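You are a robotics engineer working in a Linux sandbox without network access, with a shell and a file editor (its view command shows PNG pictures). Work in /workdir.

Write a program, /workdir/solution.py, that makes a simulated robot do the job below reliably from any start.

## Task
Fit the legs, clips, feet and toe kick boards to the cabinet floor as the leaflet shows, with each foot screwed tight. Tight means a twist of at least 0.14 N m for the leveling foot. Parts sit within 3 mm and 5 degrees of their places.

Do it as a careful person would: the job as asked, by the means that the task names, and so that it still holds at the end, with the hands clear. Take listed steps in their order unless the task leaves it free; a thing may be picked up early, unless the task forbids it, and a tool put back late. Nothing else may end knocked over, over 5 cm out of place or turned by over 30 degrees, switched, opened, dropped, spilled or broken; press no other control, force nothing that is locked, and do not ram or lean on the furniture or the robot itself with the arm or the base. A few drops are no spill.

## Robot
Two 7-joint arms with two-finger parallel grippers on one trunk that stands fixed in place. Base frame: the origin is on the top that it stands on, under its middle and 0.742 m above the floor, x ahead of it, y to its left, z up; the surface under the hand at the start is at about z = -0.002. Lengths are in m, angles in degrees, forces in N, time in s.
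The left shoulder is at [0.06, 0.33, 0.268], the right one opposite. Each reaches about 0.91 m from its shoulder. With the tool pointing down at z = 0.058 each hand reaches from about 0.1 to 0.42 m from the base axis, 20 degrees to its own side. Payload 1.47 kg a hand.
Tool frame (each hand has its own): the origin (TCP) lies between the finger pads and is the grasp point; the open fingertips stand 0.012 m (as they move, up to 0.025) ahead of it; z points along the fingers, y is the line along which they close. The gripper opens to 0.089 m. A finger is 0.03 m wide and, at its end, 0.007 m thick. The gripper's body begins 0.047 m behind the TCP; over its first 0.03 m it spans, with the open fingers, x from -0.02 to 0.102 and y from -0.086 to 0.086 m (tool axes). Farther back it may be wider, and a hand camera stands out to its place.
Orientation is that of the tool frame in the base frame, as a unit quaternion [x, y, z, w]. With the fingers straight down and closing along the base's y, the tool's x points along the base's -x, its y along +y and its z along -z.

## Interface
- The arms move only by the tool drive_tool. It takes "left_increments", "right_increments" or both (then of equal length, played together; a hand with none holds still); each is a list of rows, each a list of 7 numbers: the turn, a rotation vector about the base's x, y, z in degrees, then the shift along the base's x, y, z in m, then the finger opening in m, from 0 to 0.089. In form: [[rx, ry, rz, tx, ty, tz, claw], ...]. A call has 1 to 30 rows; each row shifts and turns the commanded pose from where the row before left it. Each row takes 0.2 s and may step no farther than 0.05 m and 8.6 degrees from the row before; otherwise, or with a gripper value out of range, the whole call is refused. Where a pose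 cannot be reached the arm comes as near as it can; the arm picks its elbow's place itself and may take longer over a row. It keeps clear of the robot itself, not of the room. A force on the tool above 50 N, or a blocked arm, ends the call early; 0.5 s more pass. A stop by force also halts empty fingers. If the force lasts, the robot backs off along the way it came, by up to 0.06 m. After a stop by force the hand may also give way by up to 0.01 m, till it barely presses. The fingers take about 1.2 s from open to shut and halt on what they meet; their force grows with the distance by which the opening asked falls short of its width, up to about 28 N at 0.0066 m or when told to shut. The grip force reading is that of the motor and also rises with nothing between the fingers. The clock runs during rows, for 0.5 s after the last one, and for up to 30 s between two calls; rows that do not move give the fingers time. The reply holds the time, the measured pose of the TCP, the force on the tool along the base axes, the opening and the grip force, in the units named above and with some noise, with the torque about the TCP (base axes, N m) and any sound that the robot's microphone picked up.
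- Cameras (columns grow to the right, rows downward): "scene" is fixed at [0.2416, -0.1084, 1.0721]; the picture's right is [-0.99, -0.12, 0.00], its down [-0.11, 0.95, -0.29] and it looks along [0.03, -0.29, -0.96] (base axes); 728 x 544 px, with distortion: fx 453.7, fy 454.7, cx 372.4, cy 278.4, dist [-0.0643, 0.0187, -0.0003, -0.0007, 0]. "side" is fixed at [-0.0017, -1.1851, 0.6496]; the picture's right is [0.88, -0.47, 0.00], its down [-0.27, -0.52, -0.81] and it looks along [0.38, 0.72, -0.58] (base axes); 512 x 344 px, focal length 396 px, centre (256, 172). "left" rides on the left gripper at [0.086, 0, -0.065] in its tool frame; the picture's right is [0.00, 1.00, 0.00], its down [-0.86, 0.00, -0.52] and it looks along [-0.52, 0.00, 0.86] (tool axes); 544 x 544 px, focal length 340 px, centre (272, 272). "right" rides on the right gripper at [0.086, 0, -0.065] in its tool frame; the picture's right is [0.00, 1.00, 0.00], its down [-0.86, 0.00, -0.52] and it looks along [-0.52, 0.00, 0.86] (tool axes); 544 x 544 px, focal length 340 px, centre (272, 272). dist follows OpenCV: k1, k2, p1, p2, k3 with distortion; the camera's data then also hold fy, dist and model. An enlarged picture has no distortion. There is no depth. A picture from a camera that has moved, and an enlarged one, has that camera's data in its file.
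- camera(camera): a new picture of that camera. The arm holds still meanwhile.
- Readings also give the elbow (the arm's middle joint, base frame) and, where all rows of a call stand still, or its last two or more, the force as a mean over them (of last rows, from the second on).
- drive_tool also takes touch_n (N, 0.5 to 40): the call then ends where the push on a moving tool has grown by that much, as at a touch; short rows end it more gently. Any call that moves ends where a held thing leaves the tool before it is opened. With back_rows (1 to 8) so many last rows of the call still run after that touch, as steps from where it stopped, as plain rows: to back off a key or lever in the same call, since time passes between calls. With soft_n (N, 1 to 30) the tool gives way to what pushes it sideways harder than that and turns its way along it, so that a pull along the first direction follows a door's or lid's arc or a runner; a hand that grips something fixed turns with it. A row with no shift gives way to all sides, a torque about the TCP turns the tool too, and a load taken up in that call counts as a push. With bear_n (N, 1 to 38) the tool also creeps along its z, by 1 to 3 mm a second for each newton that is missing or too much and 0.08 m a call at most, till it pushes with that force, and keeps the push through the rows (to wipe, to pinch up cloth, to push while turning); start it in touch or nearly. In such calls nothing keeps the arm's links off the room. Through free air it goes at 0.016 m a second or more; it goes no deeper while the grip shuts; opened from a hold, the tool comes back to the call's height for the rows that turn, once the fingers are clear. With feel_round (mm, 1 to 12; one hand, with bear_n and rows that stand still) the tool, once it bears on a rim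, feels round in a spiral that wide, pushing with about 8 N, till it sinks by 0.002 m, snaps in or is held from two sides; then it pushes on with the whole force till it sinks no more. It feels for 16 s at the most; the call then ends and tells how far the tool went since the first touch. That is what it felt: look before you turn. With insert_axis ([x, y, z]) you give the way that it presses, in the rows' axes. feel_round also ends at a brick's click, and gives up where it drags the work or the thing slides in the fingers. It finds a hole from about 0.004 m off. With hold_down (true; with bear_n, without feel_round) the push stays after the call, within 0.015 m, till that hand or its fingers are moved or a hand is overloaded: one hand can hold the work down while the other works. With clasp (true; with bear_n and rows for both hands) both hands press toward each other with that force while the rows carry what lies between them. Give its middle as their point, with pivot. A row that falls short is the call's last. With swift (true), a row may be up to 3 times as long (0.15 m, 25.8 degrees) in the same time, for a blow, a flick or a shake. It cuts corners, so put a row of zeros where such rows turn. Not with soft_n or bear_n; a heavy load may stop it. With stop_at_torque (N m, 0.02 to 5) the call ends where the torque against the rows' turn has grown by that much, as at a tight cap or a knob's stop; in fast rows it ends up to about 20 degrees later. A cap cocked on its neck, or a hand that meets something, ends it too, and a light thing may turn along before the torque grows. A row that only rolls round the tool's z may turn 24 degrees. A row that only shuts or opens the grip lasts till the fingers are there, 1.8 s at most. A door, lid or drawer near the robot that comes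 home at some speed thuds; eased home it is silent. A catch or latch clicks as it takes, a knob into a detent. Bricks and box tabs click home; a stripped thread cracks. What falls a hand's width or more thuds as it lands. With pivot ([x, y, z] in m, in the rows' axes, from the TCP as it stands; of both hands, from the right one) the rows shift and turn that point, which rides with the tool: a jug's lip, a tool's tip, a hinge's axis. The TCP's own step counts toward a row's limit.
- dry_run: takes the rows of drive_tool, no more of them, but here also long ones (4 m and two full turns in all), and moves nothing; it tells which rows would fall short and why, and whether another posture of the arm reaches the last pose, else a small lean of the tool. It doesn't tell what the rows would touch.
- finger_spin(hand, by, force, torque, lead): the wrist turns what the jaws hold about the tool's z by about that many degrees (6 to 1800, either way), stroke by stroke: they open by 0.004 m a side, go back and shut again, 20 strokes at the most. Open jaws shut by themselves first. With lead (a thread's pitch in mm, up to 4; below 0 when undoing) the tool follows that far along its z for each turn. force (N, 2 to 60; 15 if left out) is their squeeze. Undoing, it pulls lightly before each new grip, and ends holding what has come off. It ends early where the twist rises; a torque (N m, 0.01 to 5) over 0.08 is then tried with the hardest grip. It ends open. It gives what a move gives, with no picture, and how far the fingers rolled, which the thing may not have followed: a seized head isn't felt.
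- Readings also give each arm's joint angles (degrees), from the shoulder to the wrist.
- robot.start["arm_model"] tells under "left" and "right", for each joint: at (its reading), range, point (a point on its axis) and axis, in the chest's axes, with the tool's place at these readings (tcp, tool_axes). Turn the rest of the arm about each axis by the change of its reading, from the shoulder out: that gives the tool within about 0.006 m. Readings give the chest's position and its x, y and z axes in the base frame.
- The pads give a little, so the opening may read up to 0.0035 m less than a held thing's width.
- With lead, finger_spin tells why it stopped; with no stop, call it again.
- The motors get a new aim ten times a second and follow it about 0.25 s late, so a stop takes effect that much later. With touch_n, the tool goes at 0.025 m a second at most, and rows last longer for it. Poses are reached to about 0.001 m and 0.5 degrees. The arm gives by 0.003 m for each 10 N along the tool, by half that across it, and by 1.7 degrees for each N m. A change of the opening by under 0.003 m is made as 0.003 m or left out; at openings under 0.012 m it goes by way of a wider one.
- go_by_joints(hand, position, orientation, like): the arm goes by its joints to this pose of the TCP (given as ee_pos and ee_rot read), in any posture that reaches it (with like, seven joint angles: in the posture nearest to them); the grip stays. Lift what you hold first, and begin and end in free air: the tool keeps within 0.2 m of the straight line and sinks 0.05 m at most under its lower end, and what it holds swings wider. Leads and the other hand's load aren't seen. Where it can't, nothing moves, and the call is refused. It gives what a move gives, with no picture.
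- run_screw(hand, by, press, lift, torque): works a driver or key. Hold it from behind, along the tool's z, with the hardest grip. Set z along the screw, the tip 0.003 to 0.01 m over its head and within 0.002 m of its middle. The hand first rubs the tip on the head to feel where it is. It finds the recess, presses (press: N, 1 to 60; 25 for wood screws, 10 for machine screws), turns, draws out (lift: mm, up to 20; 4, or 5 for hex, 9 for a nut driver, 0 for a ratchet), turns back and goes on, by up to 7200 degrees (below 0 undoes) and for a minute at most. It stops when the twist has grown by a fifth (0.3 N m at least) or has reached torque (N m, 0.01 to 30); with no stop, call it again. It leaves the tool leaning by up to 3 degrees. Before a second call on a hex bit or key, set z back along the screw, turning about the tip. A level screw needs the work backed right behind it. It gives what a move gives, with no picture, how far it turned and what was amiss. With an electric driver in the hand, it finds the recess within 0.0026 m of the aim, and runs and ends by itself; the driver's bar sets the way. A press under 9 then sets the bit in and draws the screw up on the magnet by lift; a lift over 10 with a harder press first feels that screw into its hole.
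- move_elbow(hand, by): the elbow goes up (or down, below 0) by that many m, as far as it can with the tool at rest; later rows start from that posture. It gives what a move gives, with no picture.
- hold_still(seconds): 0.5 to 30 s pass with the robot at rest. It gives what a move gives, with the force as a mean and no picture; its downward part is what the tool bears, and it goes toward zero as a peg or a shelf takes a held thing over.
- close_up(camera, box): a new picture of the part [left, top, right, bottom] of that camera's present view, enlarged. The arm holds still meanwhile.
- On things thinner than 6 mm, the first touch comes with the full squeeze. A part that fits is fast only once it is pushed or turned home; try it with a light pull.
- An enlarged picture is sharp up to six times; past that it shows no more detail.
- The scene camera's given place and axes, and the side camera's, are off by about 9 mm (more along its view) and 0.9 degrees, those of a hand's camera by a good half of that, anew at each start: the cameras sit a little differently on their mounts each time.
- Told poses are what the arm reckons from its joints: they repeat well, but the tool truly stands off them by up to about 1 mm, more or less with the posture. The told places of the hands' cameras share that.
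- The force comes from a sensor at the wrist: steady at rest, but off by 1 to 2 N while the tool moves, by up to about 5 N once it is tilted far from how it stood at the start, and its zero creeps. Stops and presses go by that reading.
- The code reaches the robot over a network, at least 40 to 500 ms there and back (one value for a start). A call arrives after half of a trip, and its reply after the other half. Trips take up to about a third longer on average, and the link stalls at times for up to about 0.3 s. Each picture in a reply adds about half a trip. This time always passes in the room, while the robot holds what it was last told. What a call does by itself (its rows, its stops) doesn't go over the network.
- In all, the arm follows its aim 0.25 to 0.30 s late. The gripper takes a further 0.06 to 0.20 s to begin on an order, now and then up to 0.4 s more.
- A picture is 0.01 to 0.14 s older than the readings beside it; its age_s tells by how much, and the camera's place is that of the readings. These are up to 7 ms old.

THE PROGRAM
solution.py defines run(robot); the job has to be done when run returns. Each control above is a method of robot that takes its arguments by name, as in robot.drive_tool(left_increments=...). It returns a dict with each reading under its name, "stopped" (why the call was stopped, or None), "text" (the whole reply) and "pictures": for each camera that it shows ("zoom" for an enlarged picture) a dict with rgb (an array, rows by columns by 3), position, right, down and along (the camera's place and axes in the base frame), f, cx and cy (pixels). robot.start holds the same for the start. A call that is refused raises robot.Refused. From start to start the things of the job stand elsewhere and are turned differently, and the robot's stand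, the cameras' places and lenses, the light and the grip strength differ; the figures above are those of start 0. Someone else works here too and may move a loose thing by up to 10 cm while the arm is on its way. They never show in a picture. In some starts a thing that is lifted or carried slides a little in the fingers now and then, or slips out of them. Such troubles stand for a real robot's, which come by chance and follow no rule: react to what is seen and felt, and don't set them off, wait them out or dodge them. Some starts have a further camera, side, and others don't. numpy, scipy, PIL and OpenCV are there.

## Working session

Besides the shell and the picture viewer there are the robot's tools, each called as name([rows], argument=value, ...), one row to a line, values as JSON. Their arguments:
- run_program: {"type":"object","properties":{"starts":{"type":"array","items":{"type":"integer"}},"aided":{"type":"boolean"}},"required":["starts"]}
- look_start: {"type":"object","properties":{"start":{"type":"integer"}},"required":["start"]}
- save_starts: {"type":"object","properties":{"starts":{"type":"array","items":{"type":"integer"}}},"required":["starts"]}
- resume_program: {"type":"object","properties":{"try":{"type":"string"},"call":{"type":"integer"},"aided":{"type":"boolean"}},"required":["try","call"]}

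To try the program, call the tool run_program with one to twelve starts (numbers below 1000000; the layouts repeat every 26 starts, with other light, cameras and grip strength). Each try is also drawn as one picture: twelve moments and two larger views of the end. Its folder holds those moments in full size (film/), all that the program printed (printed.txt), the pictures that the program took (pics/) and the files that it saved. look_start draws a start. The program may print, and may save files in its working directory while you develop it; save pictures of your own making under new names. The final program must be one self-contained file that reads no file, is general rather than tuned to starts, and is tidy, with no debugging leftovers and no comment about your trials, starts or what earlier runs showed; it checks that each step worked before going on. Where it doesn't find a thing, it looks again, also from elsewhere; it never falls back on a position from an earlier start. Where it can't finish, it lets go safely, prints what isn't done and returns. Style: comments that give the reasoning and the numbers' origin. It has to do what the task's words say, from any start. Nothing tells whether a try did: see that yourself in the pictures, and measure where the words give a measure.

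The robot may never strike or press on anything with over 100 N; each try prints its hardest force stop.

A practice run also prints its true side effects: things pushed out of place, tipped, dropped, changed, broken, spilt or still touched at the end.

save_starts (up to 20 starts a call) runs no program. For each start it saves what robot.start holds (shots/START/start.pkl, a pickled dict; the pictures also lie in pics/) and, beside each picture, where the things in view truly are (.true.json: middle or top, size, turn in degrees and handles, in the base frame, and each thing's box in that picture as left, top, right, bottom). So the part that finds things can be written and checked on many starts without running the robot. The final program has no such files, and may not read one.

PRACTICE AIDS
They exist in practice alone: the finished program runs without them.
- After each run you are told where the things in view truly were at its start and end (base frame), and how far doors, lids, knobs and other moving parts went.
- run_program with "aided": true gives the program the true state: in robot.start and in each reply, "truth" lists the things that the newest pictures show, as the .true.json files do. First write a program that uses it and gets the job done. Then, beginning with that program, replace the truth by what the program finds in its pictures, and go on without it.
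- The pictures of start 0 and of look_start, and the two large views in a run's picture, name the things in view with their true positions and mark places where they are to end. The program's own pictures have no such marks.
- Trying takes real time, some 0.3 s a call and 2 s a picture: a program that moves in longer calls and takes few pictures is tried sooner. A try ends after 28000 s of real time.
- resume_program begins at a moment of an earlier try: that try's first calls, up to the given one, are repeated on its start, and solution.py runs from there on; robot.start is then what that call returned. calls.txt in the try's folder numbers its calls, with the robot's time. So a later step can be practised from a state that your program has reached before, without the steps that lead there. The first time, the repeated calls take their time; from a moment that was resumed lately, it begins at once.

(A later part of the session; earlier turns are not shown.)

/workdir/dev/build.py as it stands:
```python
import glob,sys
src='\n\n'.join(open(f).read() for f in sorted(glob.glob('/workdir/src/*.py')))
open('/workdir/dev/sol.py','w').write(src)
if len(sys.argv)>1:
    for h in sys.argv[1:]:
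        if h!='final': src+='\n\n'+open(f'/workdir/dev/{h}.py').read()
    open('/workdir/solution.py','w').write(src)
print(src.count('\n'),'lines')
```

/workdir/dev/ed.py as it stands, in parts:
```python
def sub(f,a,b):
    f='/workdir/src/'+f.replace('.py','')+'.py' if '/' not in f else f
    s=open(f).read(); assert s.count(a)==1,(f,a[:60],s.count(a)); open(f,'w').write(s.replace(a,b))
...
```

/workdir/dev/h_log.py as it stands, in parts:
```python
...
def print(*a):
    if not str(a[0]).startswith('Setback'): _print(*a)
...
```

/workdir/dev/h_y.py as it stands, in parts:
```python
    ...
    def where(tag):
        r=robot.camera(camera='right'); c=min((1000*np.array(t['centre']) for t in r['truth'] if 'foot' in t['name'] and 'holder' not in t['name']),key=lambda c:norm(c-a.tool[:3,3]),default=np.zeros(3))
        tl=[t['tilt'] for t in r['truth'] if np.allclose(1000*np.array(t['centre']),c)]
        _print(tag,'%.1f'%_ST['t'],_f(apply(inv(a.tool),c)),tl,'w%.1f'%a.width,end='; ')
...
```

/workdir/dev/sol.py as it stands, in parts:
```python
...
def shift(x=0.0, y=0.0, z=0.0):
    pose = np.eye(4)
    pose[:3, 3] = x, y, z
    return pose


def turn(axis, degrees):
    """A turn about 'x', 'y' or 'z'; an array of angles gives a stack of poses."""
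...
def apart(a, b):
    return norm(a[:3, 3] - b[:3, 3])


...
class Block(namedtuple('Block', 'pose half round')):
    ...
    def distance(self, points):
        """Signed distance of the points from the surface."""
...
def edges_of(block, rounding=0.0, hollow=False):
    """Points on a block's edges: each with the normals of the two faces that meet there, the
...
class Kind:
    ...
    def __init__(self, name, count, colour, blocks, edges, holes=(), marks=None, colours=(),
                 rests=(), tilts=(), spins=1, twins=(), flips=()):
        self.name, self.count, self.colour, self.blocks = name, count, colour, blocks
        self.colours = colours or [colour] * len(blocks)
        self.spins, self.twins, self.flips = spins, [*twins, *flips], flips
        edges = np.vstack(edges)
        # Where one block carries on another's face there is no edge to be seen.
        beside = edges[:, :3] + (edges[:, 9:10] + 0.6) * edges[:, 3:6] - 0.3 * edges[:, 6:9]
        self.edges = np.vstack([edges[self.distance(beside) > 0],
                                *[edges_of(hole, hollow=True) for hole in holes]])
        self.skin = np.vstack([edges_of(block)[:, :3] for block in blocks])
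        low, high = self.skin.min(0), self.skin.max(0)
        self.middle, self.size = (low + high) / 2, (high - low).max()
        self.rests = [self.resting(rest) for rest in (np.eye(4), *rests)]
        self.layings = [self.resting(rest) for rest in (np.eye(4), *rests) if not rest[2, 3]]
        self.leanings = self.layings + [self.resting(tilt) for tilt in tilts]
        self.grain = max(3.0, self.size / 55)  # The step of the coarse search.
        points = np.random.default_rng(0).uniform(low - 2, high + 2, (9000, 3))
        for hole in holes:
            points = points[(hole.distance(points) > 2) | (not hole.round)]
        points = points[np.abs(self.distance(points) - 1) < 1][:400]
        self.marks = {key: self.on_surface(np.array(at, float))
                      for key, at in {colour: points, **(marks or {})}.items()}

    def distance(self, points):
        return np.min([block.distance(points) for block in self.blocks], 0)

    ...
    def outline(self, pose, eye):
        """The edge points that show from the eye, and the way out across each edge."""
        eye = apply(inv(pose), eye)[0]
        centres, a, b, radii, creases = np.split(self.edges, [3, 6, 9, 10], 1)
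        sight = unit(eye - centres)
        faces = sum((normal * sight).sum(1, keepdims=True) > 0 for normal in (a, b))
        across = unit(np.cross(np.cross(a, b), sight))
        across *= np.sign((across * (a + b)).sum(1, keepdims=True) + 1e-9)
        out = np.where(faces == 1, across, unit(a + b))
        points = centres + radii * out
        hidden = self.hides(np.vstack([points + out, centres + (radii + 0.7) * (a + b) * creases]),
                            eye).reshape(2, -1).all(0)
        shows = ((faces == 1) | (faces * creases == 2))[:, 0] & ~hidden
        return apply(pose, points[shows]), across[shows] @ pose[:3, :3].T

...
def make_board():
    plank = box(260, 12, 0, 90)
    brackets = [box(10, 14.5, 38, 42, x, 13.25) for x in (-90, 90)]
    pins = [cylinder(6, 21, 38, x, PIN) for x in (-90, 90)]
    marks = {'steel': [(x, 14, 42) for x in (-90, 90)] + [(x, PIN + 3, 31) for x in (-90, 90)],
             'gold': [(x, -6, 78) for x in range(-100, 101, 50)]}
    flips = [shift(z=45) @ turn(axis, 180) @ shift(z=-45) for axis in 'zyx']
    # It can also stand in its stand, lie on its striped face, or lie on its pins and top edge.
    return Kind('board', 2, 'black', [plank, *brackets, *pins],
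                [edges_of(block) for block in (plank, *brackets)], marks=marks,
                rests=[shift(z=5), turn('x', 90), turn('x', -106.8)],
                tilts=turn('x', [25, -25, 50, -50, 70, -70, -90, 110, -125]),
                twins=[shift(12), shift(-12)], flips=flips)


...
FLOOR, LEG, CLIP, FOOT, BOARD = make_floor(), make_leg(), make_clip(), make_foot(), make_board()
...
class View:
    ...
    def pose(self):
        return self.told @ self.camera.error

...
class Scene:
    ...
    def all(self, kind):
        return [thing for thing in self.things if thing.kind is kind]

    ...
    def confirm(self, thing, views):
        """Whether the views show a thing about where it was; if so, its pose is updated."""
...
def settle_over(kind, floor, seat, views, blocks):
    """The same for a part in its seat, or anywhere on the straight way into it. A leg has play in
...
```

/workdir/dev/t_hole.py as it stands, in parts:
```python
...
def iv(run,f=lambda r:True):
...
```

```bash
cd /workdir; cat src/80_fitting.py src/90_job.py; cat /tmp/s.sh; cat dev/t_bhold.py
```

```text
# ---------------------------------------------------------------- handling and fitting

GIVE = 0.45  # The arm and the pads yield by this many mm for each newton along the tool.
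# How far past the mouth a light push has to bring a part; one that sits on the rim stays at 0.
CAUGHT = {LEG: 4.0, CLIP: 1.8, FOOT: 2.5, BOARD: 1.8}
THREAD, PITCH = 12.0, 3.0  # A foot goes down its thread by this much in all, and in one turn.
TIGHT = 0.22  # N m: half as much again as the task asks, and less than turns the whole work.


class Fitter:
    """Takes parts, sets them down and fits them."""

    def __init__(self, scene, mover, watcher, planner):
        self.scene, self.mover, self.watcher, self.planner = scene, mover, watcher, planner

    def come_above(self, arm, thing, pose, grip):
        approach = self.planner.approach(arm, thing, pose, grip)
        if not approach:
            raise Setback(f'the hand has no room at the {thing.kind.name}')
        self.mover.travel(arm, approach.high)
        return approach

    def lower(self, arm, *tools):
        """Moves through air that ought to be free, slowly enough to stop at a touch."""
        if self.mover.drive(arm, *tools, pace=5, touch_n=5):
            raise Setback('the hand met something on its way down')
        if apart(arm.tool, tools[-1]) > 3.5:
            raise Setback('the arm fell short of its aim')

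    def close_on(self, arm, thing, grip):
        self.mover.fingers(arm, 0)
        if not -4.5 < arm.width - grip.width < grip.excess:  # The pads give by up to 3.5 mm.
            raise Setback(f'the fingers shut to {arm.width:.0f} mm on a {thing.kind.name}')

    def check_place(self, thing, views):
        """Updates a thing's pose. One that was missed before, and then found in place by a look
        from all round, just shows badly from here."""
        scene, planned = self.scene, thing.pose
        seen = (scene.confirm(thing, views) and  # It may have been moved between the views.
                match(thing.kind, thing.pose, views[-1:], scene.blocks(thing)) > CONVINCING / 3)
        hidden = thing.kind is not FLOOR and not scene.sightings(thing, views)
        step = step_to(planned, thing.pose)
        if not (seen or hidden or thing.missed) or norm(step[:3]) > 8 or norm(step[3:]) > 30:
            thing.missed = not seen
            raise Setback(f'a {thing.kind.name} is not where it was')

    def take_hold(self, arm, thing, grip):
        """Looks at a thing from high above and from close by, and grips it where it is now."""
        thing.tries.append((arm, id(grip)))
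        if abs(arm.opening - grip.opening()) > 3:
            self.mover.fingers(arm, grip.opening())
        approach = self.come_above(arm, thing, thing.pose, grip)
        spin = inv(thing.pose) @ approach.pose
        views = []
        for close in False, True:
            views.append(self.watcher.picture(arm))
            if thing.seat is not None:
                self.check_place(self.scene.floor, views)
            self.check_place(thing, views)
            tool = grip.on(thing.pose @ spin)
            tips = apply(tool, hand_balls(arm.opening)[:, :3])[:, 2].min()
            top = apply(thing.pose, thing.kind.skin)[:, 2].max()
            self.lower(arm, grip.on(thing.pose @ spin, top - tips + 14), *[tool] * close)
        self.close_on(arm, thing, grip)
        arm.grip = grip
        return approach._replace(pose=thing.pose @ spin)

    def pick(self, arm, thing, grip):
        approach = self.take_hold(arm, thing, grip)
        arm.held, thing.missed = thing, False
        self.mover.rise(arm, approach.rise, pace=18)

    def let_go(self, arm):
        """Takes the load off the arm, so that it doesn't spring forward, and opens the fingers."""
        if arm.force[2] > 4:
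            self.mover.rise(arm, GIVE * (arm.force[2] - 2), pace=4)
        arm.held = None
        self.mover.fingers(arm, min(arm.width + GAPE, WIDEST))

    def check_hold(self, arm, view):
        """Measures how the held thing lies between the pads; returns how far it has slid."""
        kind, before = arm.held.kind, arm.held.pose
        pads = arm.tool @ shift(z=fingertip(arm.width) - 10)

        def slid(pose):
            return norm(apply(pose, kind.skin) - apply(before, kind.skin), axis=1).max()

        def shown(pose, doubt=0.02):  # It is known to be there, even if the hand hides much of it.
            return edge_match(kind, pose, [view], (), doubt=doubt)

        def luck(pose):  # By chance alone a fit gains some 4% for each mm that it moves, up to 40%.
            return min(1.05 + 0.04 * slid(pose), 1.45)

        kept = fit(kind, before, [view], (), (0.2, 0.2, 0.05, 0.01, 0.01, 0.01), (2, 1, 1), pads)
        options = [fit(kind, shift(z=-sunk) @ pads @ turn('y', swung) @ inv(pads) @ before, [view],
                       (), (3, 0.3, 3, 0.01, 5, 0.01), (8, 6, 4, 2, 1, 1), pads)
                   for sunk in (0, 12, 24, 36) for swung in both(0, 15, 30)]
        best = max(options, key=lambda pose: shown(pose, doubt=10) / luck(pose))
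        pose = best if shown(best) / luck(best) > shown(kept) else kept
        if shown(pose) < CONVINCING:
            raise Setback(f'it is not clear how the {kind.name} lies in the fingers')
        arm.held.pose, arm.grip = pose, arm.grip._replace(tool=inv(pose) @ arm.tool)
        return slid(pose)

    def carry_above(self, arm, pose):
        """Brings the held thing high over a pose. Returns the approach and the view from there."""
        for _ in range(3):
            approach = self.come_above(arm, arm.held, pose, arm.grip)
            view = self.watcher.picture(arm)
            if self.check_hold(arm, view) < 4:
                return approach, view
        raise Setback(f'a {arm.held.kind.name} keeps sliding in the fingers')

    def set_down(self, arm, goal):
        """Lowers the held thing onto the table, till it is felt to bear."""
        thing = arm.held
        approach = self.come_above(arm, thing, HOVER @ goal, arm.grip)
        tool = arm.grip.on(approach.pose)
        if not self.mover.drive(arm, tool, pace=5, touch_n=4):
            self.mover.drive(arm, shift(z=-15) @ inv(HOVER) @ tool, pace=1.5, touch_n=2.5)
        thing.pose = inv(HOVER) @ approach.pose
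        self.let_go(arm)
        self.mover.drive(arm, arm.grip.on(approach.pose, approach.rise))

    def aim(self, arm, seat):
        """Brings the held part close over a seat. Returns the approach and the part's pose there.
        Part and seat are measured in one picture, so the errors of camera and arm cancel."""
        floor = self.scene.floor
        approach, view = self.carry_above(arm, self.planner.over(seat))
        spun = seat @ inv(self.planner.over(seat)) @ approach.pose
        self.check_place(floor, [view])
        self.lower(arm, floor.pose @ spun @ shift(z=ENTRY[arm.held.kind] + 28) @ arm.grip.tool)
        view = self.watcher.picture(arm)
        if self.check_hold(arm, view) > 8:
            raise Setback(f'a {arm.held.kind.name} slid in the fingers')
        self.check_place(floor, [view])
        return approach, floor.pose @ spun

    def catches(self, arm, mouth, **feeling):
        """Whether a light push brings the held part past the mouth of its place."""
        rim = mouth @ arm.grip.tool
        if feeling:
            self.mover.drive(arm, arm.tool, bear_n=12, insert_axis=[0, 0, -1], **feeling)
        else:
            self.mover.drive(arm, shift(z=-12) @ rim, pace=1, touch_n=8)
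        return rim[2, 3] - arm.tool[2, 3] > CAUGHT[arm.held.kind]

    def hook_on(self, arm, mouth):
        """A clip has no chamfer and only 0.6 mm of play a side, less than the arm can aim. So it is
        tilted, and its low corner is hooked over the leg's; the leg is loose and leans along.
        Returns whether that worked with any corner."""
        def tool(corner, out, up, tilt=8):
            return (mouth @ turn('z', corner) @ shift(out, 0, up) @ turn('y', tilt)
                    @ turn('z', -corner) @ arm.grip.tool)

        rooms = sorted((self.mover.room_to(arm, tool(corner, 3.5, 12)), corner)
                       for corner in (45, 135, 225, 315))
        for corner in [corner for room, corner in rooms[::-1] if room >= min(rooms[-1][0], 0)]:
            self.lower(arm, tool(corner, 3.5, 9))
            if not self.mover.drive(arm, tool(corner, 3.5, -6), pace=1, touch_n=2):
                raise Setback('no leg was felt under a clip')
            # So tilted, it touches with its middle 0.4 mm and its corner 3.5 mm below the top.
            mouth = shift(z=arm.tool[2, 3] - tool(corner, 3.5, -0.4)[2, 3]) @ mouth
            self.mover.drive(arm, tool(corner, 3.5, 0.8), tool(corner, -2.5, 0.8),
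                             tool(corner, -2.5, -1.8, tilt=0), pace=1.5, swing=2)
            if self.catches(arm, mouth):
                return True
            # A clip that has begun to bite would take the leg along; the tilt levers it off.
            self.mover.drive(arm, tool(corner, 0, 3), tool(corner, 0, 10), pace=1.5, swing=2)
        return False

    def set_in(self, arm, place):
        """Starts the held part into its place, and feels that it has caught."""
        kind = arm.held.kind
        mouth = place @ shift(z=ENTRY[kind])
        if kind is CLIP:
            caught = self.hook_on(arm, mouth)
        else:
            # A board's lower edge passes the eyes with 2 mm to spare, so it comes from outside.
            way = [shift(0, -4, 26), shift(0, -4, 8)] * (kind is BOARD) + [shift(z=5)]
            self.lower(arm, *[mouth @ step @ arm.grip.tool for step in way])
            caught = self.catches(arm, mouth) or self.catches(arm, mouth, feel_round=4)
        if not caught:
            raise Setback(f'a {kind.name} did not go in')

    def push_home(self, arm, thing, place):
        """Pushes a gripped part down till it stops. The motors' lag adds up to 20 N to the first
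        push and 7 N to the slower second one, so both stay under the robot's stop at 50 N."""
        for force, pace in (26, 3), (40, 1):
            seated = place @ arm.grip.tool
            self.mover.drive(arm, shift(z=-3 - GIVE * force) @ seated, pace=pace,
                             touch_n=float(np.clip(force - arm.force[2], 1, 40)))
            thing.home = arm.tool[2, 3] - seated[2, 3] < 2.5
            if thing.home:
                break

    def screw_home(self, arm, foot):
        """Turns a gripped foot down its thread, stroke by stroke, and tightens it."""
        mover, gripped, zero = self.mover, arm.tool, arm.torque[2]
        stroke = self.planner.stroke(arm, foot, arm.joints)
        if stroke < 20:
            raise Setback('the hand has no room to turn a foot')

        def rolled():
            return (heading(gripped) - heading(arm.tool) + 5) % 360 - 5

        height, turned = min(self.scene.height(foot), THREAD), 0
        # A quick stroke would overrun the seat and swing the whole work round, so the last 2 mm
        # are turned slowly. Running free, the thread takes 0.04 N m.
        quick = (height - 2) / PITCH * 360
        for _ in range(int((quick + 900) / stroke) + 3):
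            fast = np.clip(quick - turned, 0, stroke)
            seated = (mover.roll(arm, -fast, swing=20, bear_n=3, stop_at_torque=0.1)
                      or mover.roll(arm, fast - stroke, swing=4, bear_n=6, stop_at_torque=0.08))
            # From there the twist grows by 0.01 N m a degree. It reads true only at rest.
            for _ in np.arange(rolled(), min(rolled() + 24, stroke + 3), 1.5) if seated else ():
                mover.roll(arm, -1.5, swing=0.75, bear_n=8)
                foot.home = arm.torque[2] - zero > TIGHT
                if foot.home:
                    return
            turned += rolled()
            self.let_go(arm)
            mover.roll(arm, rolled(), swing=23)
            mover.drive(arm, shift(z=-min(turned / 360 * PITCH, height)) @ gripped)
            self.close_on(arm, foot, arm.grip)
        raise Setback('a foot turns without getting tight')

    def leave(self, arm, thing, approach):
        """Lets go of a part in its seat, and sees from above that it stays there."""
        self.let_go(arm)
        self.mover.rise(arm, arm.frames(approach.high)[0, 6, 2, 3] - arm.tool[2, 3])
        views = [self.watcher.picture(arm)]
        self.check_place(self.scene.floor, views)
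        if not self.scene.confirm(thing, views):
            raise Setback(f'a {thing.kind.name} is not seen in its place')

    def fit_part(self, plan):
        """Takes a part to its seat. A foot is left standing on its thread, to be gripped afresh."""
        thing, arm = plan.thing, plan.arm
        self.pick(arm, thing, plan.grip)
        approach, place = self.aim(arm, plan.goal)
        self.set_in(arm, place)
        thing.seat, thing.pose, thing.tries, arm.held = plan.goal, place, [], None
        if thing.kind is not FOOT:
            self.push_home(arm, thing, place)
        self.leave(arm, thing, approach)

    def finish(self, plan):
        """Grips a part that is started into its seat, and brings it home."""
        thing, arm = plan.thing, plan.arm
        approach = self.take_hold(arm, thing, plan.grip)
        if thing.kind is FOOT:
            self.screw_home(arm, thing)
        else:
            self.push_home(arm, thing, shift(z=-self.scene.height(thing)) @ approach.pose)
        self.leave(arm, thing, approach)

    def put_down(self, arm, goal):
        self.carry_above(arm, HOVER @ goal)
        self.set_down(arm, goal)

    def move_aside(self, plan):
        self.pick(plan.arm, plan.thing, plan.grip)
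        self.put_down(plan.arm, plan.goal)

    def hand_over(self, plan):
        """Lifts a fallen board, passes it to the other hand and stands it on the mat."""
        thing, giver, mover = plan.thing, plan.arm, self.mover
        taker, (grip, giving, taking) = mover.other(giver), plan.goal
        mover.fingers(taker, WIDEST / 2)
        self.pick(giver, thing, plan.grip)
        mover.travel(giver, giving[-1])
        mover.travel(taker, taking[0])
        self.check_hold(giver, self.watcher.picture(giver))
        self.lower(taker, thing.pose @ grip.tool @ shift(z=-50), thing.pose @ grip.tool)
        self.close_on(taker, thing, grip)
        self.let_go(giver)
        taker.held, taker.grip = thing, grip
        mover.drive(giver, giver.tool @ BACK_OFF, pace=12)
        self.put_down(taker, self.planner.resting_place(taker))

    def slide(self, plan):
        """Slides a thing along the table, gripped or else under the shut fingertips."""
        thing, arm, mover = plan.thing, plan.arm, self.mover
        slide = plan.goal @ inv(thing.pose)
        approach = self.take_hold(arm, thing, plan.grip)
        gripped = arm.tool
        if plan.grip.width:
            mover.drive(arm, slide @ gripped, pace=4, touch_n=15)  # The floor slides at about 4 N.
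            self.let_go(arm)
        else:
            mover.rise(arm, -14, pace=1, touch_n=2)
            mover.drive(arm, slide @ arm.tool, pace=4, bear_n=5)
        self.scene.move(thing, shift(*step_to(gripped, arm.tool)[:2]) @ thing.pose)
        mover.rise(arm, approach.rise)
        if not plan.grip.width:  # It may have turned or rolled under the fingertips.
            thing.missed = False
            self.watcher.look_round(thing.middle())
# ---------------------------------------------------------------- the job

PATIENCE = 7  # After so many setbacks with no further part fitted, the job is given up.


class Job:
    """The order of the work, and what to do when a step goes wrong."""

    def __init__(self, robot):
        self.scene = Scene()
        self.mover = Mover(robot, self.scene)
        self.watcher = Watcher(self.scene, self.mover)
        self.planner = Planner(self.scene, self.mover)
        self.fitter = Fitter(self.scene, self.mover, self.watcher, self.planner)
        self.surveyed = self.made_room = False

    def advance(self, kind):
        """Does the next step for one kind of part; False if none is left."""
        scene, planner, fitter = self.scene, self.planner, self.fitter
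        started = [thing for thing in scene.all(kind)
                   if thing.seat is not None and not thing.home and len(thing.tries) < 3]
        if not started and not scene.free_seats(kind):
            return False
        loose = [thing for thing in scene.loose(kind) if len(thing.tries) < 2 * PATIENCE]
        ways = ((planner.direct, fitter.fit_part), (planner.handing_over, fitter.hand_over),
                (planner.detour, fitter.move_aside), (planner.towing, fitter.slide),
                (planner.clearing, fitter.move_aside))
        # A part that has fallen onto the work comes first, as it may be in the others' way.
        steps = [(started, planner.regrip, fitter.finish),
                 *[(filter(scene.on_work, loose), *way) for way in ways],
                 *[(loose, *way) for way in ways]]
        for things, make_plan, carry_out in steps:
            for plan in filter(None, map(make_plan, things)):
                carry_out(plan)
                return True
        for thing in scene.loose(kind):  # They may not lie as thought, so they are sought afresh.
            scene.forget(thing)
        raise Setback(f'no {kind.name} can be found and reached')

    def work(self):
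        if not self.surveyed:
            self.watcher.survey()
            self.surveyed = True
        plan = None if self.made_room else self.planner.roomier_floor()
        if plan:
            self.fitter.slide(plan)
        self.made_room = True
        small = [thing for kind in (LEG, CLIP, FOOT) for thing in self.scene.loose(kind)]
        for plan in filter(None, map(self.planner.detour, filter(self.planner.hemmed_in, small))):
            self.fitter.move_aside(plan)
        while any(map(self.advance, SEATS)):
            pass
        self.watcher.look_again(self.scene.floor.middle())
        if any(map(self.advance, SEATS)):
            raise Setback('the last look showed that more was to be done')

    def free_hands(self):
        """Opens each hand or sets down what it carries, and lifts it clear of the work."""
        for arm in self.mover.arms:
            if not arm.held and not arm.opening:
                self.fitter.let_go(arm)
        for arm in self.mover.arms:
            self.mover.lift_clear(arm)
            if arm.held:
                self.fitter.set_down(arm, self.planner.resting_place(arm))

    def missing(self):
        return {kind.name: kind.count - sum(thing.home for thing in self.scene.all(kind))
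                for kind in SEATS}

    def persevere(self):
        """Works, and after each setback looks again where it came, till nothing more helps."""
        trouble, setbacks = None, []
        while len(setbacks) < 5 * PATIENCE and setbacks.count(self.missing()) < PATIENCE:
            try:
                self.free_hands()
                if self.surveyed:
                    self.watcher.look_again(trouble)
                self.work()
                return
            except (Setback, ValueError, cv2.error) as setback:
                # A fit or a search that has too little to work on fails with the latter two.
                print(f'Setback: {setback}.')
                trouble = np.r_[self.mover.busy.tool[:2, 3], self.scene.table]
                setbacks.append(self.missing())

    def retire(self):
        """Leaves both hands empty and clear of the work, as far as each step allows."""
        with contextlib.suppress(Setback):
            self.free_hands()
        for arm in self.mover.arms:
            with contextlib.suppress(Setback):
                if arm.held:  # No way to a free place: it is lowered onto whatever is below.
                    self.mover.rise(arm, self.scene.table - arm.tool[2, 3], pace=3, touch_n=4)
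                    self.fitter.let_go(arm)
                    self.mover.lift_clear(arm)
                self.mover.park(arm)


def run(robot):
    job = Job(robot)
    job.persevere()
    job.retire()
    undone = [f'{name} ({count} of them)' for name, count in job.missing().items() if count]
    print(f'Not fitted: {", ".join(undone)}.' if undone else 'All parts are fitted.')
cd /workdir; for s in 059_{374,375,377,378,379,380,381,382,383} 058_{363,364,365,366,368,369,371,372}; do echo $s; done | xargs -P 4 -n 1 python3 dev/t_bhold.py > /tmp/$1.txt
python3 - <<E
import numpy as np
L=[l.split() for l in open('/tmp/$1.txt')]; A=np.array([l[2:] for l in L],float)
print(len(A),'unperturbed x>2:',(A[:,0]>2).sum(),'z>4',(A[:,1]>4).sum(),'| perturbed x>2: %.3f x>5: %.3f z>4: %.3f unclear %.3f'%((A[:,2::2]>2).mean(),(A[:,2::2]>5).mean(),(A[:,3::2]>4).mean(),(A[:,2::2]==99).mean()))
print([l[:4] for l in L if float(l[2])>2 or float(l[3])>4])
E
import sys; sys.path.insert(0,'/workdir/dev')
from t_hole import *
import re,types,os
# board holds: perturb the prior and see where the pins are put
run=sys.argv[1].replace('_','_start'); ns=[]; cur=None
for l in open(f'/workdir/runs/{run}/log.txt'):
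    m=re.search(r'== (fit_part|move_aside|hand_over) \w+ (\w+)',l)
    if m: cur=m[1][0]+m[2]; first_=None
    if ' hold m' in l and cur=='fboard': n=int(l.split()[0]); first_=first_ or n; ns.append((n,first_))
V={v.rec['n']:v for v in iv(run,lambda r:r['n'] in dict(ns))}; R=np.random.default_rng(1); out=[]
for n,n0 in ns:
    v,v0=V[n],V[n0]; tool=v.rec['tool']; t0=min(v0.S.loose(BOARD),key=lambda t:apart(t.pose,v0.rec['tool']))
    true=tool@inv(v0.rec['tool'])@t0.pose; o=[]
    for k in range(5):
        d=R.normal(0,1,3)*[2,2,1.5]*(k>0)
        prior=shift(z=abs(d[1])*1.5)@tool@shift(d[0])@turn('y',d[2])@inv(tool)@true
        arm=types.SimpleNamespace(held=Thing(BOARD,prior),tool=tool,width=12,grip=GRIPS[BOARD][0])
        try: Fitter.check_hold(None,arm,v); e=apply(inv(true)@arm.held.pose,np.array([[90,16,21.],[-90,16,21]]))-[[90,16,21],[-90,16,21]]; o.append((abs(e[:,0]).max(),abs(e[:,2]).max()))
        except Setback: o.append((99,99))
    print(sys.argv[1],n,*['%.1f %.1f'%x for x in o])
```

```bash
cd /workdir; cat dev/ed.py; cat dev/t_hole.py | head -40; cat dev/t_rum.py; cat dev/par.sh; nproc; cat > /tmp/e.py <<'E'
from ed import *
sub('30_parts',"""                                *[edges_of(hole, hollow=True) for hole in holes]])
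""","""                                *[edges_of(hole, hollow=True) for hole in holes]])
        # Round a detail in another colour, the main one lies on the outer side of the edge.
        nearest = np.argmin([block.distance(self.edges[:, :3]) for block in blocks], 0)
        self.sides = np.where(np.array(self.colours)[nearest, None] == colour, 1, -1)
""")
sub('30_parts',"""        \"\"\"The edge points that show from the eye, and the way out across each edge.\"\"\"""",
"""        \"\"\"The edge points that show from the eye, and the way across each out of the main colour.\"\"\"""")
sub('30_parts',"across[shows] @ pose[:3, :3].T","(across * self.sides)[shows] @ pose[:3, :3].T")
sub('30_parts',"""marks=marks,
                rests=[shift(z=5), turn('x', 90)""","""marks=marks,
                colours=['black'] + ['steel'] * 4,
                rests=[shift(z=5), turn('x', 90)""")
E
PYTHONPATH=dev python3 /tmp/e.py; python3 dev/build.py; time bash /tmp/s.sh new
```

```text
def sub(f,a,b):
    f='/workdir/src/'+f.replace('.py','')+'.py' if '/' not in f else f
    s=open(f).read(); assert s.count(a)==1,(f,a[:60],s.count(a)); open(f,'w').write(s.replace(a,b))
def between(f,a,b,new):
    "replace from the start of a up to (not including) b; b None = end"
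    f='/workdir/src/'+f.replace('.py','')+'.py' if '/' not in f else f
    s=open(f).read(); assert s.count(a)==1,(f,a[:60],s.count(a)); i=s.index(a); j=len(s) if b is None else s.index(b,i+1)
    open(f,'w').write(s[:i]+new+s[j:])
import sys; sys.path.insert(0,'/workdir/dev')
from vt import *
def iv(run,f=lambda r:True):
    V=pickle.load(open(f'/workdir/runs/{run}/views.pkl','rb')); cams={}; i0=next(i for i,r in enumerate(V) if len(r['things'])>1)
    err={r['arm']:r['error'] for r in V[i0:]}
    for i,r in enumerate(V):
        if i<i0:
            if r['arm'] not in err: continue
            r.update(things=V[i0]['things'],error=err[r['arm']],table=V[i0]['table'],home=V[i0]['home'])
        if not f(r) and len(getattr(cams.get(r['arm']),'mats',[]))>2: continue
        pic=dict(r['pic'],rgb=cv2.imdecode(r['png'],1)); c=cams.setdefault(r['arm'],Camera(pic,r['tool'])); c.error=r['error']
        v=View(pic,c,r['balls']); v.rgb=pic['rgb']; v.rec=r
        S=v.S=Scene(); S.unseen=[]; S.table=r['table']; S.things=[Thing(KK[a],p) for a,p,s in r['things']]; S.floor=S.things[0]
        for t,(a,p,s),h in zip(S.things,r['things'],r['home']):
            t.home=h
            if s: t.seat=min(SEATS[t.kind],key=lambda q:norm((S.floor.pose@q)[:2,3]-p[:2,3]))
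        v.held=None if r['held'] is None else S.things[r['held']]
        if f(r): yield v
def dark(v,pose,blocks):
    ring=turn('z',np.arange(0,360,45))[:,:3,0]; rim=ring/np.abs(ring).max(1,keepdims=True)*np.array([12.3,10.5]*4)[:,None]
    P=apply(pose,np.vstack([5*ring,rim])+[0,0,85]); eye=v.pose()[:3,3]; facing=unit(eye-P[0])@pose[:3,2]
    if facing<.2 or not v.sees(P,blocks).all(): return None
    g=sample(v.tone,v.project(P[None])[0])[0,:,2]
    return facing,16*facing*v.f/norm(eye-P[0]),np.median(g[8:])-np.sort(g[:8])[2]
if __name__=='__main__':
    R=[]
    for v in iv(sys.argv[1],lambda r:not any(s and a=='foot' for a,p,s in r['things']) and r['n']<330):
        for t in v.S.all(LEG):
            for e,p in enumerate((t.pose,t.pose@shift(z=85)@turn('y',180))):
                d=dark(v,p,v.S.blocks(t))
                if d: R.append((sys.argv[1],v.rec['n'],e,round(p[2,2],1),t is v.held,*t.middle()[:2].round(),*d))
    pickle.dump(R,open(f'/tmp/hole_{sys.argv[1]}.pkl','wb'))
import sys; sys.path.insert(0,'/workdir/dev')
from t_hole import *
# t_rum.py run:a-b : redo the refresh with these views
run,ns=sys.argv[1].split(':'); a,b=map(int,ns.split('-')); V=list(iv(run.replace('_','_start'),lambda r:a<=r['n']<=b)); S=V[0].S
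c=np.mean([v.pose()[:3,3]+v.pose()[:3,:3]@[0,-100,400] for v in V],0); old=list(S.things); t0=time.time()
S.refresh(V,square(c,260) if len(V)<9 else S.area()); T=[x for v in V for x in v.rec['truth']]
def d(t):
    C=[x for x in T if x['name'].split()[-1]==t.kind.name.split()[-1]]
    x=min(C,key=lambda x:norm(1000*np.array(x['centre'])-t.middle())) if C else dict(centre=0,tilt=0)
    return '%s %s t%.0f m%.2f sure%.1f true-est %s t%s'%(t.kind.name,t.middle().round(),np.degrees(np.arccos(np.clip(t.pose[2,2],-1,1))),match(t.kind,t.pose,V,S.blocks(t)),t.sure,(1000*np.array(x['centre'])-t.middle()).round(),x['tilt'])
print(sys.argv[1],len(V),'%.0fs'%(time.time()-t0),'gone',[d(t) for t in old if t not in S.things],'new',[d(t) for t in S.things if t not in old],'lacks',[k.name for k in SEATS if S.lacks(k)])
#!/bin/bash
# par.sh script args... : two at a time
export OMP_NUM_THREADS=1 OPENBLAS_NUM_THREADS=1; s=$1; shift; printf '%s\n' "$@" | xargs -P2 -n1 python3 /workdir/dev/$s
2
2360 lines
71 unperturbed x>2: 0 z>4 1 | perturbed x>2: 0.123 x>5: 0.032 z>4: 0.412 unclear 0.000
[['059_382', '699', '0.3', '14.9']]
real	0m39.811s
user	1m15.780s
sys	0m1.903s
```

```bash
cd /workdir; cat dev/show.py | head -40; sed -n '/^69[0-9] /,/^730 /p' runs/059_start382/log.txt | cut -c1-170 | head -70; O=1 PX=544 C=3 python3 dev/show.py 059_382:695-704
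```

```text
import sys; sys.path.insert(0,'/workdir/dev')
from vt import *
import os
# show.py run:n1,n2 run:a-b ...  (env O=1 overlay, PX, C)
ims=[]
for a in sys.argv[1:]:
    run,ns=a.split(':'); ns=range(int(ns.split('-')[0]),int(ns.split('-')[1])+1) if '-' in ns else list(map(int,ns.split(',')))
    for n,v in rv(run.replace('_','_start'),ns).items():
        if n in ns:
            v.camera.error=v.rec['error']; im=draw(v,v.S.things if os.environ.get('O') else []); cv2.putText(im,f'{run}:{n}',(10,50),0,1.6,(0,255,255),4); ims.append(im)
if os.path.exists('/workdir/v/a.jpg'): os.remove('/workdir/v/a.jpg')
sheet(ims,min(len(ims),int(os.environ.get('C',3))),int(os.environ.get('PX',450)))
```

View /workdir/v/a.jpg

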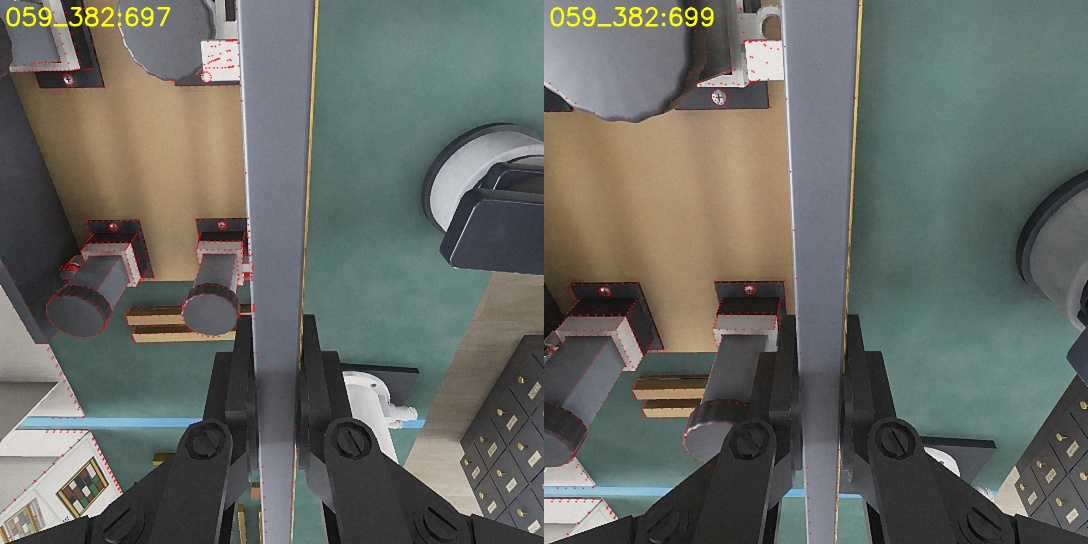

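```bash
cd /workdir; cat > dev/t_bseat.py <<'E'
import sys; sys.path.insert(0,'/workdir/dev')
from t_hole import *
import re
run=sys.argv[1].replace('_','_start')
V=list(iv(run,lambda r:any(s and a=='board' for a,p,s in r['things']) and r['held'] is None))
groups=[]; seen=0
for v in V:
    k=sum(t.seat is not None for t in v.S.all(BOARD))
    if k>seen: groups.append(('leave',[v]))
    seen=k
if len(sys.argv)>2:
    a,b=map(int,sys.argv[2].split('-')); groups.append(('last',[v for v in V if a<=v.rec['n']<=b]))
else: groups.append(('last',V[-4:]))
for name,G in groups:
    S=G[0].S
    B=[t for t in S.all(BOARD) if t.seat is not None]
    if name=='leave': B=[min(B,key=lambda t:apart(t.pose,G[0].rec['tool']))]
    S.confirm(S.floor,G)
    for t in B:
        blocks=S.blocks(t); o=[]
        for off in 0,9,-9,16:
            seat=t.seat@shift(off)
            s0,p0=settle_over(BOARD,S.floor.pose,seat,G,blocks)
            s1,p1=max((settle_over(BOARD,S.floor.pose,seat@shift(d),G,blocks) for d in (12,-12)),key=first)
            o.append('%.2f %5.1f %.2f %5.1f'%(s0,(inv(S.floor.pose@seat)@p0)[0,3],s1,(inv(S.floor.pose@seat)@p1)[0,3]))
        print(sys.argv[1],name,G[0].rec['n'],' | '.join(o))
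E
time bash dev/par.sh t_bseat.py 059_{374,375,377,378,379,380,381,382,383} 058_{363,364,365} > /tmp/bs.txt; sort -k2,2 -s /tmp/bs.txt; python3 dev/t_bseat.py 059_382 717-728 | grep last
```

```text
059_374 last 627 0.68   0.0 0.35 -11.8 | 0.31   0.1 0.53 -10.8 | 0.37  -0.0 0.56  10.7 | 0.24  -0.0 0.35 -12.3
059_374 last 627 0.63   0.8 0.31  11.9 | 0.29  -0.0 0.33 -11.7 | 0.31  -0.2 0.63  10.6 | 0.27   0.1 0.51 -13.3
059_375 last 608 0.60  -0.3 0.30 -11.7 | 0.29  -0.0 0.53 -10.7 | 0.33  -0.2 0.34  11.6 | 0.18  -0.0 0.37 -11.9
059_375 last 608 0.60  -0.0 0.26 -12.0 | 0.27  -0.0 0.45 -10.9 | 0.32   0.1 0.47  10.7 | 0.19   0.0 0.30 -12.2
059_377 last 630 0.59   0.3 0.30 -11.9 | 0.29  -0.0 0.37 -11.5 | 0.31  -0.1 0.43  11.3 | 0.22   0.0 0.32 -12.3
059_377 last 630 0.48   1.0 0.30  12.0 | 0.24   0.0 0.33 -12.1 | 0.31   0.1 0.55  11.6 | 0.23  -0.0 0.53 -12.9
059_378 last 671 0.64   0.5 0.31  11.9 | 0.26   0.0 0.32 -11.8 | 0.32   0.0 0.55  11.0 | 0.21  -0.0 0.39 -12.5
059_378 last 671 0.55  -1.1 0.35 -12.1 | 0.28  -0.0 0.62 -11.5 | 0.31  -0.1 0.26  12.0 | 0.20   0.0 0.25 -12.0
059_379 last 680 0.64  -0.7 0.27 -12.0 | 0.29  -0.0 0.61 -10.9 | 0.18  -0.0 0.38  12.1 | 0.12  -0.0 0.23 -12.0
059_379 last 680 0.62   0.6 0.21 -12.0 | 0.22  -0.0 0.39 -12.1 | 0.24  -0.0 0.56  11.0 | 0.11  -0.0 0.39 -12.8
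059_380 last 711 0.61   0.1 0.29 -12.0 | 0.28  -0.0 0.39 -11.4 | 0.30  -0.1 0.46  11.1 | 0.20  -0.0 0.32 -12.3
059_380 last 711 0.61   0.5 0.28  12.0 | 0.25  -0.0 0.32 -11.7 | 0.30   0.0 0.55  10.8 | 0.19   0.0 0.37 -12.7
059_381 last 659 0.66  -0.9 0.26 -12.0 | 0.28  -0.0 0.65 -10.8 | 0.20   0.0 0.25  12.0 | 0.19   0.0 0.24 -12.0
059_381 last 659 0.63   0.5 0.24 -12.0 | 0.25  -0.0 0.30 -11.8 | 0.26  -0.0 0.56  11.0 | 0.18   0.0 0.38 -12.6
059_382 last 815 0.56   1.0 0.33  11.9 | 0.28   0.1 0.33 -11.7 | 0.35   0.4 0.58  11.4 | 0.25   0.0 0.53 -13.1
059_382 last 815 0.60  -0.8 0.34 -11.8 | 0.32  -0.1 0.59 -11.0 | 0.31   0.0 0.33  11.7 | 0.22   0.0 0.31 -12.1
059_383 last 696 0.64   0.0 0.31 -11.8 | 0.30  -0.0 0.47 -11.0 | 0.33  -0.1 0.44  11.1 | 0.23  -0.0 0.30 -12.2
059_383 last 696 0.61   0.8 0.31  12.0 | 0.26  -0.0 0.31 -11.8 | 0.33   0.1 0.57  10.9 | 0.23  -0.0 0.45 -13.0
058_363 last 816 0.61  -0.4 0.33 -11.8 | 0.34   0.1 0.50 -11.2 | 0.30  -0.1 0.34  11.6 | 0.21   0.0 0.30 -12.1
058_363 last 816 0.62   1.0 0.32  11.8 | 0.31   0.1 0.33 -11.9 | 0.37   0.1 0.61  10.9 | 0.23  -0.0 0.50 -13.1
058_364 last 677 0.64  -0.2 0.31 -11.9 | 0.29  -0.0 0.56 -10.6 | 0.32  -0.2 0.46  10.9 | 0.22  -0.0 0.32 -12.2
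058_364 last 677 0.64  -0.4 0.30 -11.9 | 0.30   0.0 0.56 -10.6 | 0.31  -0.2 0.37  11.3 | 0.22   0.0 0.38 -12.0
058_365 last 805 0.50  -0.8 0.26 -12.0 | 0.21  -0.0 0.62 -11.6 | 0.20  -0.0 0.21  12.0 | 0.12  -0.0 0.19 -12.0
058_365 last 805 0.67   0.8 0.23  12.0 | 0.20  -0.0 0.35 -12.1 | 0.25  -0.0 0.64  10.8 | 0.14  -0.0 0.51 -13.3
059_374 leave 603 0.52  -0.0 0.41  12.0 | 0.35   0.2 0.41 -11.8 | 0.35  -0.1 0.29  12.0 | 0.27   0.0 0.31 -11.9
059_374 leave 624 0.53   0.2 0.37 -12.0 | 0.44   0.1 0.41 -12.0 | 0.32   0.1 0.44  11.9 | 0.28  -0.1 0.35 -12.0
059_375 leave 579 0.44  -0.4 0.30 -12.0 | 0.34  -0.3 0.42 -12.1 | 0.21  -0.0 0.27  11.9 | 0.22   0.1 0.30 -12.0
059_375 leave 605 0.52   0.2 0.36 -12.0 | 0.41   0.1 0.38 -12.0 | 0.32  -0.1 0.35  12.0 | 0.26  -0.1 0.35 -12.1
059_377 leave 605 0.47   0.1 0.34 -11.9 | 0.36   0.2 0.36 -12.0 | 0.40  -0.3 0.32  12.0 | 0.18  -0.0 0.35 -12.1
059_377 leave 627 0.40   0.1 0.34 -12.0 | 0.30  -0.1 0.37 -12.0 | 0.34   0.0 0.56  11.6 | 0.19  -0.0 0.39 -12.2
059_378 leave 643 0.50   0.2 0.31 -12.0 | 0.33   0.0 0.35 -11.9 | 0.33  -0.0 0.31  12.0 | 0.28  -0.0 0.35 -12.0
059_378 leave 668 0.37  -0.1 0.37 -12.0 | 0.33   0.0 0.54 -11.8 | 0.36   0.0 0.33  12.0 | 0.26  -0.0 0.39 -12.1
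059_379 leave 657 0.47  -0.2 0.33 -12.0 | 0.29  -0.2 0.41 -11.9 | 0.22   0.0 0.34  12.0 | 0.22   0.0 0.30 -12.0
059_379 leave 677 0.49   0.1 0.41  11.8 | 0.32   0.1 0.29 -11.9 | 0.39  -0.0 0.43  11.9 | 0.27   0.0 0.42 -12.0
059_380 leave 688 0.48   0.1 0.36  12.1 | 0.30   0.0 0.32 -11.9 | 0.29  -0.0 0.39  12.0 | 0.29   0.1 0.35 -12.0
059_380 leave 708 0.49   0.2 0.30 -12.1 | 0.28  -0.1 0.30 -11.9 | 0.29  -0.0 0.29  12.0 | 0.26  -0.0 0.32 -12.1
059_381 leave 635 0.46  -0.2 0.40 -11.9 | 0.31  -0.2 0.46 -11.9 | 0.28  -0.0 0.34  11.9 | 0.27  -0.0 0.31 -12.0
059_381 leave 656 0.46   0.2 0.35  12.0 | 0.27   0.1 0.31 -11.9 | 0.37  -0.2 0.37  12.0 | 0.25  -0.0 0.35 -12.0
059_382 leave 678 0.44   0.1 0.32 -12.0 | 0.28   0.0 0.31 -11.9 | 0.36   0.2 0.42  11.8 | 0.24   0.0 0.29 -12.0
059_382 leave 706 0.46  -0.0 0.41 -11.9 | 0.40  -0.0 0.41 -12.1 | 0.57  -0.2 0.38  12.0 | 0.31  -0.1 0.36 -12.0
059_382 leave 812 0.55  -0.1 0.42 -11.8 | 0.41  -0.1 0.52 -11.8 | 0.24  -0.0 0.32  12.1 | 0.27   0.1 0.32 -12.0
059_383 leave 672 0.52  -0.1 0.36 -11.9 | 0.36   0.1 0.46 -11.8 | 0.32   0.0 0.39  11.9 | 0.29  -0.0 0.33 -12.0
059_383 leave 693 0.49   0.2 0.28 -12.1 | 0.26  -0.1 0.33 -12.0 | 0.37   0.1 0.36  11.9 | 0.21  -0.0 0.28 -12.1
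058_363 leave 747 0.46  -0.2 0.33  11.9 | 0.37   0.0 0.39 -12.0 | 0.30   0.0 0.33  11.9 | 0.25  -0.0 0.34 -11.9
058_363 leave 813 0.53   0.1 0.40 -12.0 | 0.36   0.0 0.35 -11.9 | 0.37   0.1 0.44  11.9 | 0.34   0.0 0.30 -12.0
058_364 leave 652 0.53  -0.1 0.36 -12.0 | 0.37   0.2 0.39 -11.9 | 0.34  -0.0 0.38  11.9 | 0.27  -0.0 0.31 -12.0
058_364 leave 674 0.55  -0.3 0.31 -12.0 | 0.32   0.0 0.41 -12.1 | 0.30   0.0 0.26  12.0 | 0.20  -0.1 0.27 -12.0
058_365 leave 781 0.36   0.0 0.43 -12.1 | 0.35  -0.1 0.54 -11.8 | 0.26   0.0 0.31  12.0 | 0.22   0.0 0.29 -12.0
058_365 leave 802 0.47   0.2 0.35  11.9 | 0.29   0.1 0.32 -12.0 | 0.39   0.1 0.38  11.9 | 0.23  -0.0 0.24 -12.0
059_382 last 719 0.49   0.3 0.29 -12.0 | 0.23  -0.0 0.32 -11.9 | 0.30  -0.0 0.45  11.6 | 0.25  -0.0 0.30 -12.1
059_382 last 719 0.35   0.2 0.49 -11.0 | 0.21  -0.0 0.23 -12.0 | 0.61  -0.4 0.28  12.0 | 0.19   0.0 0.23 -12.0
real	0m48.380s
user	1m32.306s
sys	0m1.253s
```

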